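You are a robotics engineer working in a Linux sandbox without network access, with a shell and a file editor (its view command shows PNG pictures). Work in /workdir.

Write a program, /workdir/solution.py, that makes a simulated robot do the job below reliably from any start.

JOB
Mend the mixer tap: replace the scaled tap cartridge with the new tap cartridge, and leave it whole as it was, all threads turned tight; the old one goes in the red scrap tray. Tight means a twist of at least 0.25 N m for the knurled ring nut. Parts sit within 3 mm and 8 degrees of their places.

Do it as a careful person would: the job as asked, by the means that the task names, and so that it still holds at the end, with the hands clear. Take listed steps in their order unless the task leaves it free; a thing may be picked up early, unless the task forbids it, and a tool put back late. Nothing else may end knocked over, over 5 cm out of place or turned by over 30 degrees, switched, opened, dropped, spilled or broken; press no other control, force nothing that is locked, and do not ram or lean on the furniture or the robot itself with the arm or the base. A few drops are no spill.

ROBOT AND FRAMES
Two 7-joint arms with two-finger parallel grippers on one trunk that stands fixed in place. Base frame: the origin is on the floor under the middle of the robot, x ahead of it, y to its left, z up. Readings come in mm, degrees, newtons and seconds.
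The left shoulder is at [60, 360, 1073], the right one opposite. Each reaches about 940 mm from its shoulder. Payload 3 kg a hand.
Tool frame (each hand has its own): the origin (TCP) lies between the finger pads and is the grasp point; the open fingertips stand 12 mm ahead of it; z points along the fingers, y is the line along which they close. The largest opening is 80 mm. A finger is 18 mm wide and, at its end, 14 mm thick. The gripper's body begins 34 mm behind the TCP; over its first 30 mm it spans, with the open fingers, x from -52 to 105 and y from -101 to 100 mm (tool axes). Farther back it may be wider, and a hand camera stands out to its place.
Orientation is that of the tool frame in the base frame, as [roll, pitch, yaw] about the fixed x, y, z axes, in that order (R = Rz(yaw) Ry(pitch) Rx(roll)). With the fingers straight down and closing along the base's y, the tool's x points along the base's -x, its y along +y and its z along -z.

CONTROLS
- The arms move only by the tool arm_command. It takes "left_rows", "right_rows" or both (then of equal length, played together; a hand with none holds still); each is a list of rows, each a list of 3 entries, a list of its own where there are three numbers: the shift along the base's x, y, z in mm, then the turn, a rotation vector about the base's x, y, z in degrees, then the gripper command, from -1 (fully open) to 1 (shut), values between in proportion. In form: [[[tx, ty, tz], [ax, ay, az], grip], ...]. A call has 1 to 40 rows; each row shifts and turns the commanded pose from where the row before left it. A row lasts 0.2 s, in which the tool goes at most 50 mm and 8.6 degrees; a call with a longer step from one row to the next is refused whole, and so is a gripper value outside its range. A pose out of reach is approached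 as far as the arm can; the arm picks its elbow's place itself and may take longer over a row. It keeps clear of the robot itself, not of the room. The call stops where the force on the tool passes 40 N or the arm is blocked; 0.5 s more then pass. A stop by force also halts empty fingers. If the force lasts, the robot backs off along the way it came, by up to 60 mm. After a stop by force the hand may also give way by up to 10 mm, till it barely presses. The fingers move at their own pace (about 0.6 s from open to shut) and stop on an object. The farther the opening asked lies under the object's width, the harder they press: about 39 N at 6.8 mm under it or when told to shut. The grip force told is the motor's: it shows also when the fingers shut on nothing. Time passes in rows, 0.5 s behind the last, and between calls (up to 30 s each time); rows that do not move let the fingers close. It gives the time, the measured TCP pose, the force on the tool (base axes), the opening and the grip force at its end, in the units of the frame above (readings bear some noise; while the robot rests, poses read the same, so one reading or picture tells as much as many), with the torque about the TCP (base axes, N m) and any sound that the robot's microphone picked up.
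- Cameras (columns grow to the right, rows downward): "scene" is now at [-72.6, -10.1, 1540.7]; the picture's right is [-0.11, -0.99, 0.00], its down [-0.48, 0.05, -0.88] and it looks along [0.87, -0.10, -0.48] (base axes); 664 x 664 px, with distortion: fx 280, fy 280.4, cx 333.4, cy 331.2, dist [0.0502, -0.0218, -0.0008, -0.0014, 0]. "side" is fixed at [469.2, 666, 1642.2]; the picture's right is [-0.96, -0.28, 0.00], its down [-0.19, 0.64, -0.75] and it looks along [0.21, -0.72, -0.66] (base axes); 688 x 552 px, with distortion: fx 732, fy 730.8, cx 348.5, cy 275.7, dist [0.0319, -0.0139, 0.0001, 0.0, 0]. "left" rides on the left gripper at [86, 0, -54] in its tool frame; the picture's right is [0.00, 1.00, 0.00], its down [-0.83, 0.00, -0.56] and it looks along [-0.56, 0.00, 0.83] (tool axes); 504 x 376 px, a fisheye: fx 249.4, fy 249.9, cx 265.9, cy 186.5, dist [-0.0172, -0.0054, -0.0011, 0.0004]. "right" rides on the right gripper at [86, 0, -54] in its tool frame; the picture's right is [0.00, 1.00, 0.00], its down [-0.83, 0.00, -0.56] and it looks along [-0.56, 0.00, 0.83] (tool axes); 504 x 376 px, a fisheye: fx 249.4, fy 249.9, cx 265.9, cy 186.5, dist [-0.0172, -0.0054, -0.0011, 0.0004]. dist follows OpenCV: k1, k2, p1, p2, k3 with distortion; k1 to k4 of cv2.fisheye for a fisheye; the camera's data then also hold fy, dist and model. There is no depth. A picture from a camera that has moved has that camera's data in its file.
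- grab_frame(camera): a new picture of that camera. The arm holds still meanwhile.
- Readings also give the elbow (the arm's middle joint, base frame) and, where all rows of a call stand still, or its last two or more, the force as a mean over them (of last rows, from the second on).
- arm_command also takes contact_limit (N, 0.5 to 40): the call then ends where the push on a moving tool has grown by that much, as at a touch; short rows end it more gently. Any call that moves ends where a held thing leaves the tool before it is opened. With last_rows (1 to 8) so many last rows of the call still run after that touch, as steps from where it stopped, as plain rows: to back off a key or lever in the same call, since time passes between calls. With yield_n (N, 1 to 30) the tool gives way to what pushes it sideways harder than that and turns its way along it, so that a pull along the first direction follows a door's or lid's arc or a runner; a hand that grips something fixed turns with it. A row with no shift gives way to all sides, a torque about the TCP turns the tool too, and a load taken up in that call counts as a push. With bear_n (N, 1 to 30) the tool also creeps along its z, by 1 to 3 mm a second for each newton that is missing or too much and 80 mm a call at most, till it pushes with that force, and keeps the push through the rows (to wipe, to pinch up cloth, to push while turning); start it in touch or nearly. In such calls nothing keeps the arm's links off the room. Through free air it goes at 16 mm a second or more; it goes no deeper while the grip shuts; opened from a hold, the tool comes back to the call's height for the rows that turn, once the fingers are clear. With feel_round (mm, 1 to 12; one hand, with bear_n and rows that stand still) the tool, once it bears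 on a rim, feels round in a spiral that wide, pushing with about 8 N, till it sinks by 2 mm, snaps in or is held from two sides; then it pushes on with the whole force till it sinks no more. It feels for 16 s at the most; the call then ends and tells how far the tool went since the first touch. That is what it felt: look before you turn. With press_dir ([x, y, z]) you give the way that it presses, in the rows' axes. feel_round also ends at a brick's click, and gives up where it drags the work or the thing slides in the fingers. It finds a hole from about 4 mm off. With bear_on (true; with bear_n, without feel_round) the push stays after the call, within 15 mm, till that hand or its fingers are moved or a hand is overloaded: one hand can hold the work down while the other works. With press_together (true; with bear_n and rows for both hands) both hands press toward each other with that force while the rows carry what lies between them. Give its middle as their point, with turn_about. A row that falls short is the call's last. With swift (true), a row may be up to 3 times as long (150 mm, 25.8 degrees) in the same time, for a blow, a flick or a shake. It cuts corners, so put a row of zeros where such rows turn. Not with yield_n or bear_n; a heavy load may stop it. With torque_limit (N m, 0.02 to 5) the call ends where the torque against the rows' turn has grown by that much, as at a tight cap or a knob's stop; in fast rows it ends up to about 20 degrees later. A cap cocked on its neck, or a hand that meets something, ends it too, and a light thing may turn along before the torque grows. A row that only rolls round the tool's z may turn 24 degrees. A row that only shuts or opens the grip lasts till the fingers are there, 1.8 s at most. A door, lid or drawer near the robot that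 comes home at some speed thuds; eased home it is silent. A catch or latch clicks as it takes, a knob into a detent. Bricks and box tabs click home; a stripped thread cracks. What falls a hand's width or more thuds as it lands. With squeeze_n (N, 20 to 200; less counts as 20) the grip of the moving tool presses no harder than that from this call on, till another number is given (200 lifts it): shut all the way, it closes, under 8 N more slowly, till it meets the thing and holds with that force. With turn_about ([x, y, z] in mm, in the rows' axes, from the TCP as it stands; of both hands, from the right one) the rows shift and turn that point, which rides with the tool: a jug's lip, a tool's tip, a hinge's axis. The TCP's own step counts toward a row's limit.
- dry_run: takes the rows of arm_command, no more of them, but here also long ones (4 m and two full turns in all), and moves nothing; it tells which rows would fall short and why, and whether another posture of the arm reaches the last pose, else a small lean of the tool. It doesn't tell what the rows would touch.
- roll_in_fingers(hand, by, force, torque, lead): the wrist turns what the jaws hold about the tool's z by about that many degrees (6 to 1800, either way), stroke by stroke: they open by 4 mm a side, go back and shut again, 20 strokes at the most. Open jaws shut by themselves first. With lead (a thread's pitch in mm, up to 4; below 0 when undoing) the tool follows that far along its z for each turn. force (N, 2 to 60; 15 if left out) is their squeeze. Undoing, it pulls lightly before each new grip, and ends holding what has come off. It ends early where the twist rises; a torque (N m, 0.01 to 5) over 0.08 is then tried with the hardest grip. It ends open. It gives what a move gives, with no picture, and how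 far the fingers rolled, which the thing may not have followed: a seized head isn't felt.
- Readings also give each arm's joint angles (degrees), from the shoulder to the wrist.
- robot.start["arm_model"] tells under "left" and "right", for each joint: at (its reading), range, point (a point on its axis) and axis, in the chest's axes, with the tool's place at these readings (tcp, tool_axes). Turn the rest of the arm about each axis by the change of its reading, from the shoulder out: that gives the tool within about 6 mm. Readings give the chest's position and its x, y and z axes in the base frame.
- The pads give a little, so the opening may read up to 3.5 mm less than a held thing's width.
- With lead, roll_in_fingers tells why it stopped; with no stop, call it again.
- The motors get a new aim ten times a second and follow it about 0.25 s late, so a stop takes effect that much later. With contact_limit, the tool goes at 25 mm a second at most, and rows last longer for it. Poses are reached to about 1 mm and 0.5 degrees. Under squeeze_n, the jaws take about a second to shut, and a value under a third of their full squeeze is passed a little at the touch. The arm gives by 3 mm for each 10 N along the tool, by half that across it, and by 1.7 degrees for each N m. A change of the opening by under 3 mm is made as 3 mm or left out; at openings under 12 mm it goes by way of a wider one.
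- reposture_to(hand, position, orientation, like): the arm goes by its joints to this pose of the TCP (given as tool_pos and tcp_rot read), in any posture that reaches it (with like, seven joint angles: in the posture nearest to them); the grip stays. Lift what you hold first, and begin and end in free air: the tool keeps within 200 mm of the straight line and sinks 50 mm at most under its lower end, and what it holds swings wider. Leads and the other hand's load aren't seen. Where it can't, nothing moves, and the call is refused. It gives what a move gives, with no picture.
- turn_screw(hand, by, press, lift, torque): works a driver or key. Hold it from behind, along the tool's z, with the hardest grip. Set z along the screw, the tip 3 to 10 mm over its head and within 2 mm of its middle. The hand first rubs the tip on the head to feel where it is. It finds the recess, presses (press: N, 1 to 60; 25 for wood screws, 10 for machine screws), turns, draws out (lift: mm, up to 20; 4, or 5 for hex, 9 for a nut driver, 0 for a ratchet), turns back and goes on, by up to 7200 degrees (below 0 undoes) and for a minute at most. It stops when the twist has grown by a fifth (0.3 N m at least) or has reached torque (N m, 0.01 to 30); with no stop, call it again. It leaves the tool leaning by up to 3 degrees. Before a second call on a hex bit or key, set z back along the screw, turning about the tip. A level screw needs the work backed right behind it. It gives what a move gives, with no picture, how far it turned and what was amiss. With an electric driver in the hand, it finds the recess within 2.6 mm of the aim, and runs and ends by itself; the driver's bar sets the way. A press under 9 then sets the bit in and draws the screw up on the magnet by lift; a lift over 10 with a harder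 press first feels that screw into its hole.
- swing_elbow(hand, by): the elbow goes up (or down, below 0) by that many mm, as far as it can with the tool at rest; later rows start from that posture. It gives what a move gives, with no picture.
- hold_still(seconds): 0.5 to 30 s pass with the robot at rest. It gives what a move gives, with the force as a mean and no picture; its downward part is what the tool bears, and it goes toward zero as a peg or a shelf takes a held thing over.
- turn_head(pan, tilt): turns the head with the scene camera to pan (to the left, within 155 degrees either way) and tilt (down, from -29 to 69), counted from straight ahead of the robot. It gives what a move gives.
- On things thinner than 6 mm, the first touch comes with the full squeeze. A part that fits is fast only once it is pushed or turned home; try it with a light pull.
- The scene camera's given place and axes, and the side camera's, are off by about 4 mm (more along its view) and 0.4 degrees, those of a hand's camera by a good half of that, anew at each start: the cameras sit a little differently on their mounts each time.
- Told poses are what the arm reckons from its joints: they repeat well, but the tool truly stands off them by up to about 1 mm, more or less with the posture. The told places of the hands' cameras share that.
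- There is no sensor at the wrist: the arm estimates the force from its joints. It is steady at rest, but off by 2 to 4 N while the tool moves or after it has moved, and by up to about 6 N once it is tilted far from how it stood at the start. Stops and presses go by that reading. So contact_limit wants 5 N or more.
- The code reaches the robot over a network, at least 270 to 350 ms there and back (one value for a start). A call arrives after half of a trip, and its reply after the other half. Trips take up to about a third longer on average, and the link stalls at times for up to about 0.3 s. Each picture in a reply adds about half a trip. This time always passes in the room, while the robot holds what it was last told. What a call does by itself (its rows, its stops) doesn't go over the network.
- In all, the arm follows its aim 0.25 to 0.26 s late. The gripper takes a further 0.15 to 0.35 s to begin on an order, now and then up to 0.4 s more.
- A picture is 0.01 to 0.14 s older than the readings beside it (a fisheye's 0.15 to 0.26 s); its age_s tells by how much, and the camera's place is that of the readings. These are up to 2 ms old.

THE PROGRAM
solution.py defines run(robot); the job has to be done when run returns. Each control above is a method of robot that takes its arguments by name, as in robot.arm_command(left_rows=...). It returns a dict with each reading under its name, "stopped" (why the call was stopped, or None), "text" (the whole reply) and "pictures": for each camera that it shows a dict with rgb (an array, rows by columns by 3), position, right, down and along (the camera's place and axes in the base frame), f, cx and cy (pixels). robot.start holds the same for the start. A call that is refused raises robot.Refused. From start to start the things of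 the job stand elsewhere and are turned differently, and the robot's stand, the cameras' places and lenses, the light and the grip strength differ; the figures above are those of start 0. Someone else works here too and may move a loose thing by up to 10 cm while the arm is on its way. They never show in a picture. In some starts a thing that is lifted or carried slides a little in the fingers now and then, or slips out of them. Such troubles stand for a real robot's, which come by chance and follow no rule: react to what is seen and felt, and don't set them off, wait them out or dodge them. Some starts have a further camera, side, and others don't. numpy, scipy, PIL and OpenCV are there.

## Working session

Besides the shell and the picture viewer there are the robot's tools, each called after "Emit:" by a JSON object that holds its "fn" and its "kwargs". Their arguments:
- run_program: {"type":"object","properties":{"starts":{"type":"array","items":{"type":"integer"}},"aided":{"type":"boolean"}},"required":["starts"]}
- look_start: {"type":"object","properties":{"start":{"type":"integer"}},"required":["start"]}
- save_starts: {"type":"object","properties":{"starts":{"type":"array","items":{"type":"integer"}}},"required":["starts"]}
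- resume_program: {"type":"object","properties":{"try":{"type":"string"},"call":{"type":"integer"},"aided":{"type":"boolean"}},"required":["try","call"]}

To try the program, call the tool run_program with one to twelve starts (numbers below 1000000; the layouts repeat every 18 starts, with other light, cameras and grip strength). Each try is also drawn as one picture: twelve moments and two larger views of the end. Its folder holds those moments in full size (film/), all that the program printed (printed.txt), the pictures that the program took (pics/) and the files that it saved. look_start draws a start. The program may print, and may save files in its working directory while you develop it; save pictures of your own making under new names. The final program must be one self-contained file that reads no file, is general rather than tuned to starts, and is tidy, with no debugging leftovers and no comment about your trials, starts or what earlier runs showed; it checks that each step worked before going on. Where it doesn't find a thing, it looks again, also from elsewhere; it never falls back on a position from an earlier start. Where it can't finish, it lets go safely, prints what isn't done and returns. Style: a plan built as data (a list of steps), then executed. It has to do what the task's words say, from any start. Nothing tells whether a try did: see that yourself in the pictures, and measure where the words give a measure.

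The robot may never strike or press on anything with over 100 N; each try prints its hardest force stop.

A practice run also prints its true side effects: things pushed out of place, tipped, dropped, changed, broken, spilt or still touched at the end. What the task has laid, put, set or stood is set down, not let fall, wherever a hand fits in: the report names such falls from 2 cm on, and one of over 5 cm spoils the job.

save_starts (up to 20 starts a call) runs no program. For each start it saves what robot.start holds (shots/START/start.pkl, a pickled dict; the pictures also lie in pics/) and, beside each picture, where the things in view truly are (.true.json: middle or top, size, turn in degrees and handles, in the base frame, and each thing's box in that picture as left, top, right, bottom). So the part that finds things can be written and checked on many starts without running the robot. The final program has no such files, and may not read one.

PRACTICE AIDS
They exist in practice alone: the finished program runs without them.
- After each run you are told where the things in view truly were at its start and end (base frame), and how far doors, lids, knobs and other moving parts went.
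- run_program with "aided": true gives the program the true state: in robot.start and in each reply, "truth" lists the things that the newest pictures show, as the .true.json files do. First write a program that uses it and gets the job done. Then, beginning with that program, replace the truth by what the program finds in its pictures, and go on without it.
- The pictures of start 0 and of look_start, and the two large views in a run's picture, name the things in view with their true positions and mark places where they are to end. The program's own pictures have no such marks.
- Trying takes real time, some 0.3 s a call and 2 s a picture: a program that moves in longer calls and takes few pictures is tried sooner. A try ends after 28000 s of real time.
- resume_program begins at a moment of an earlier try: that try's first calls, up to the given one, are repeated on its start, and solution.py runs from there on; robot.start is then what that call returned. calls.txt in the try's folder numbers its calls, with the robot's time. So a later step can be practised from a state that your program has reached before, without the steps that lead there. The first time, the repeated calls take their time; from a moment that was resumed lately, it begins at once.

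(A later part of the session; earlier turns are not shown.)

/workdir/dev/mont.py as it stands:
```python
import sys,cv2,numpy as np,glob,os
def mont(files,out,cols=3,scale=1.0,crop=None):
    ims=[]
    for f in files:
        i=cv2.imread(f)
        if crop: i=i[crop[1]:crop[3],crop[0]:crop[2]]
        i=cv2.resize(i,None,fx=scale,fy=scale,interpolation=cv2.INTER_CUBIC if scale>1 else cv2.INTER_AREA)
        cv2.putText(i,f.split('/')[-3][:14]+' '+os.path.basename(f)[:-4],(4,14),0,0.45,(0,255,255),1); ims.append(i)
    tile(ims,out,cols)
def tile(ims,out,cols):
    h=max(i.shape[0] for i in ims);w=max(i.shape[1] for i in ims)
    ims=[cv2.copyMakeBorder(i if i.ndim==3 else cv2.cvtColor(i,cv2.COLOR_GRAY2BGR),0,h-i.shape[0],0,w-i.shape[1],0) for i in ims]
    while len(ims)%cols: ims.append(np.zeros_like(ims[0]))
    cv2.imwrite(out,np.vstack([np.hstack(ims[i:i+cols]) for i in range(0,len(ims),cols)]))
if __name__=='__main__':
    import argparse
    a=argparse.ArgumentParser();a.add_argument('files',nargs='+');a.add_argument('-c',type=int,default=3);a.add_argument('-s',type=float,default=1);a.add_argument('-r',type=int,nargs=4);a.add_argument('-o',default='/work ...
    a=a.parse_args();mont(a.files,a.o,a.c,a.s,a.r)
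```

View /workdir/runs/039_start20012/film.png

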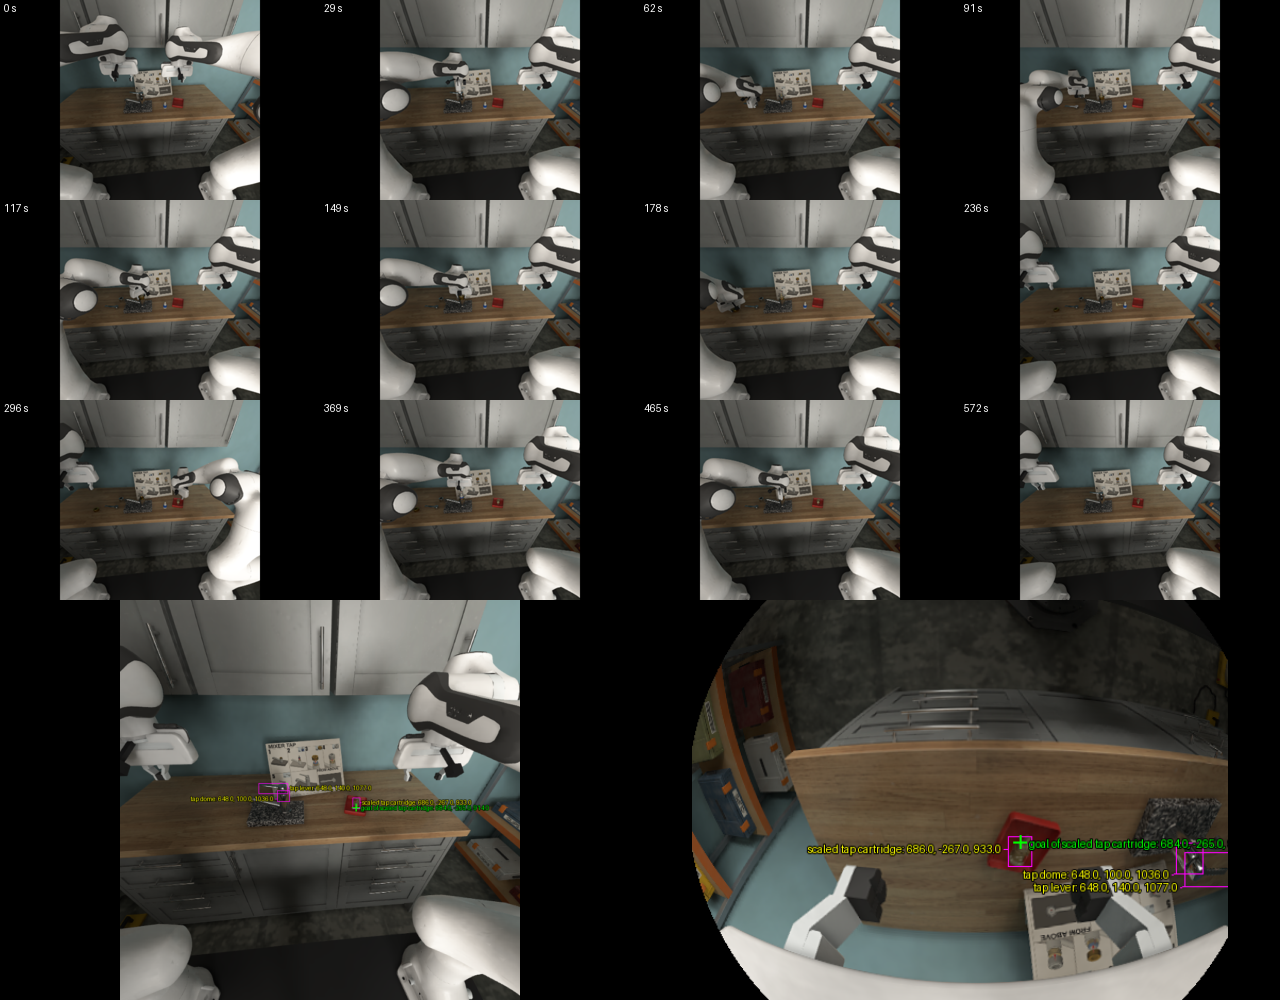

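```bash
P=/workdir/runs/039_start20012/pics; Q=/workdir/runs/039_start20005/pics; python3 /workdir/dev/mont.py $P/{111_left,119_right,124_right,129_right,134_right,211_left}.png -c 3 -s 0.95
```

```text
(no output)
```

View /workdir/m.png

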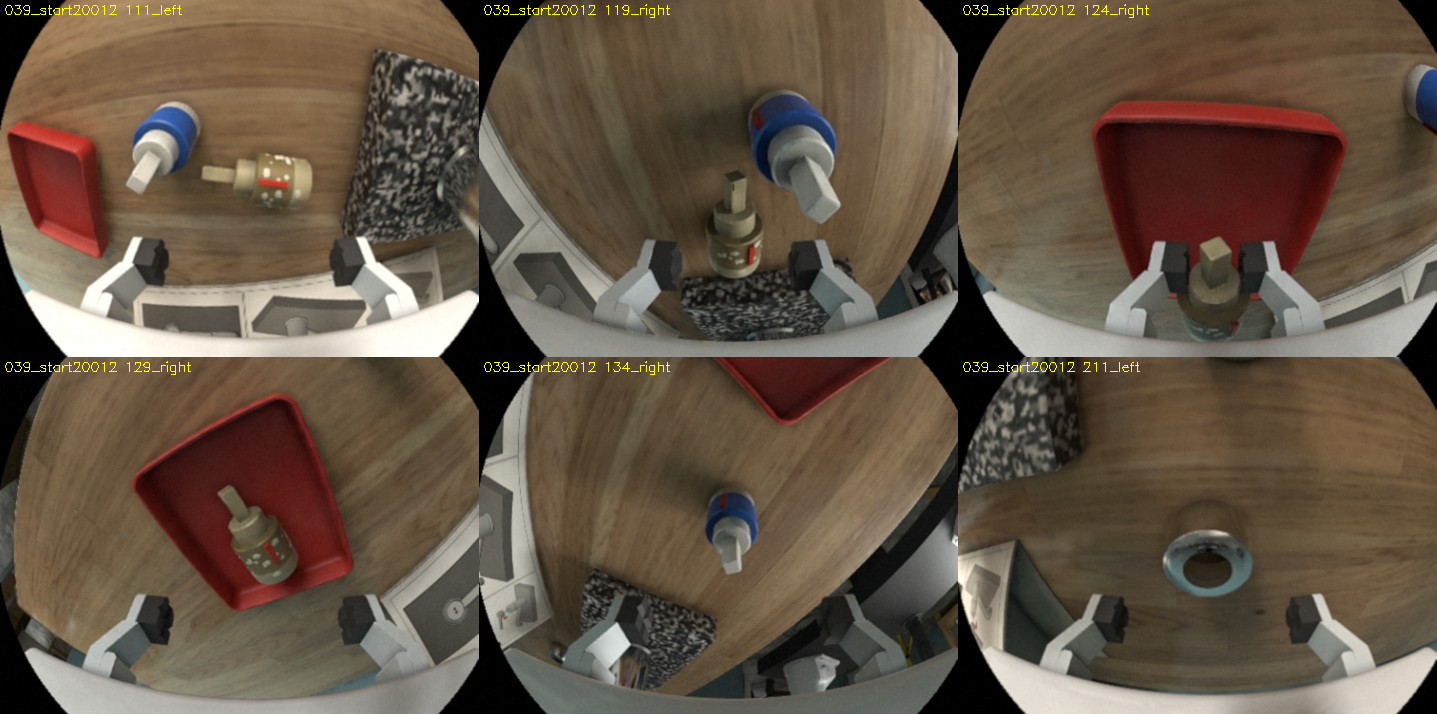

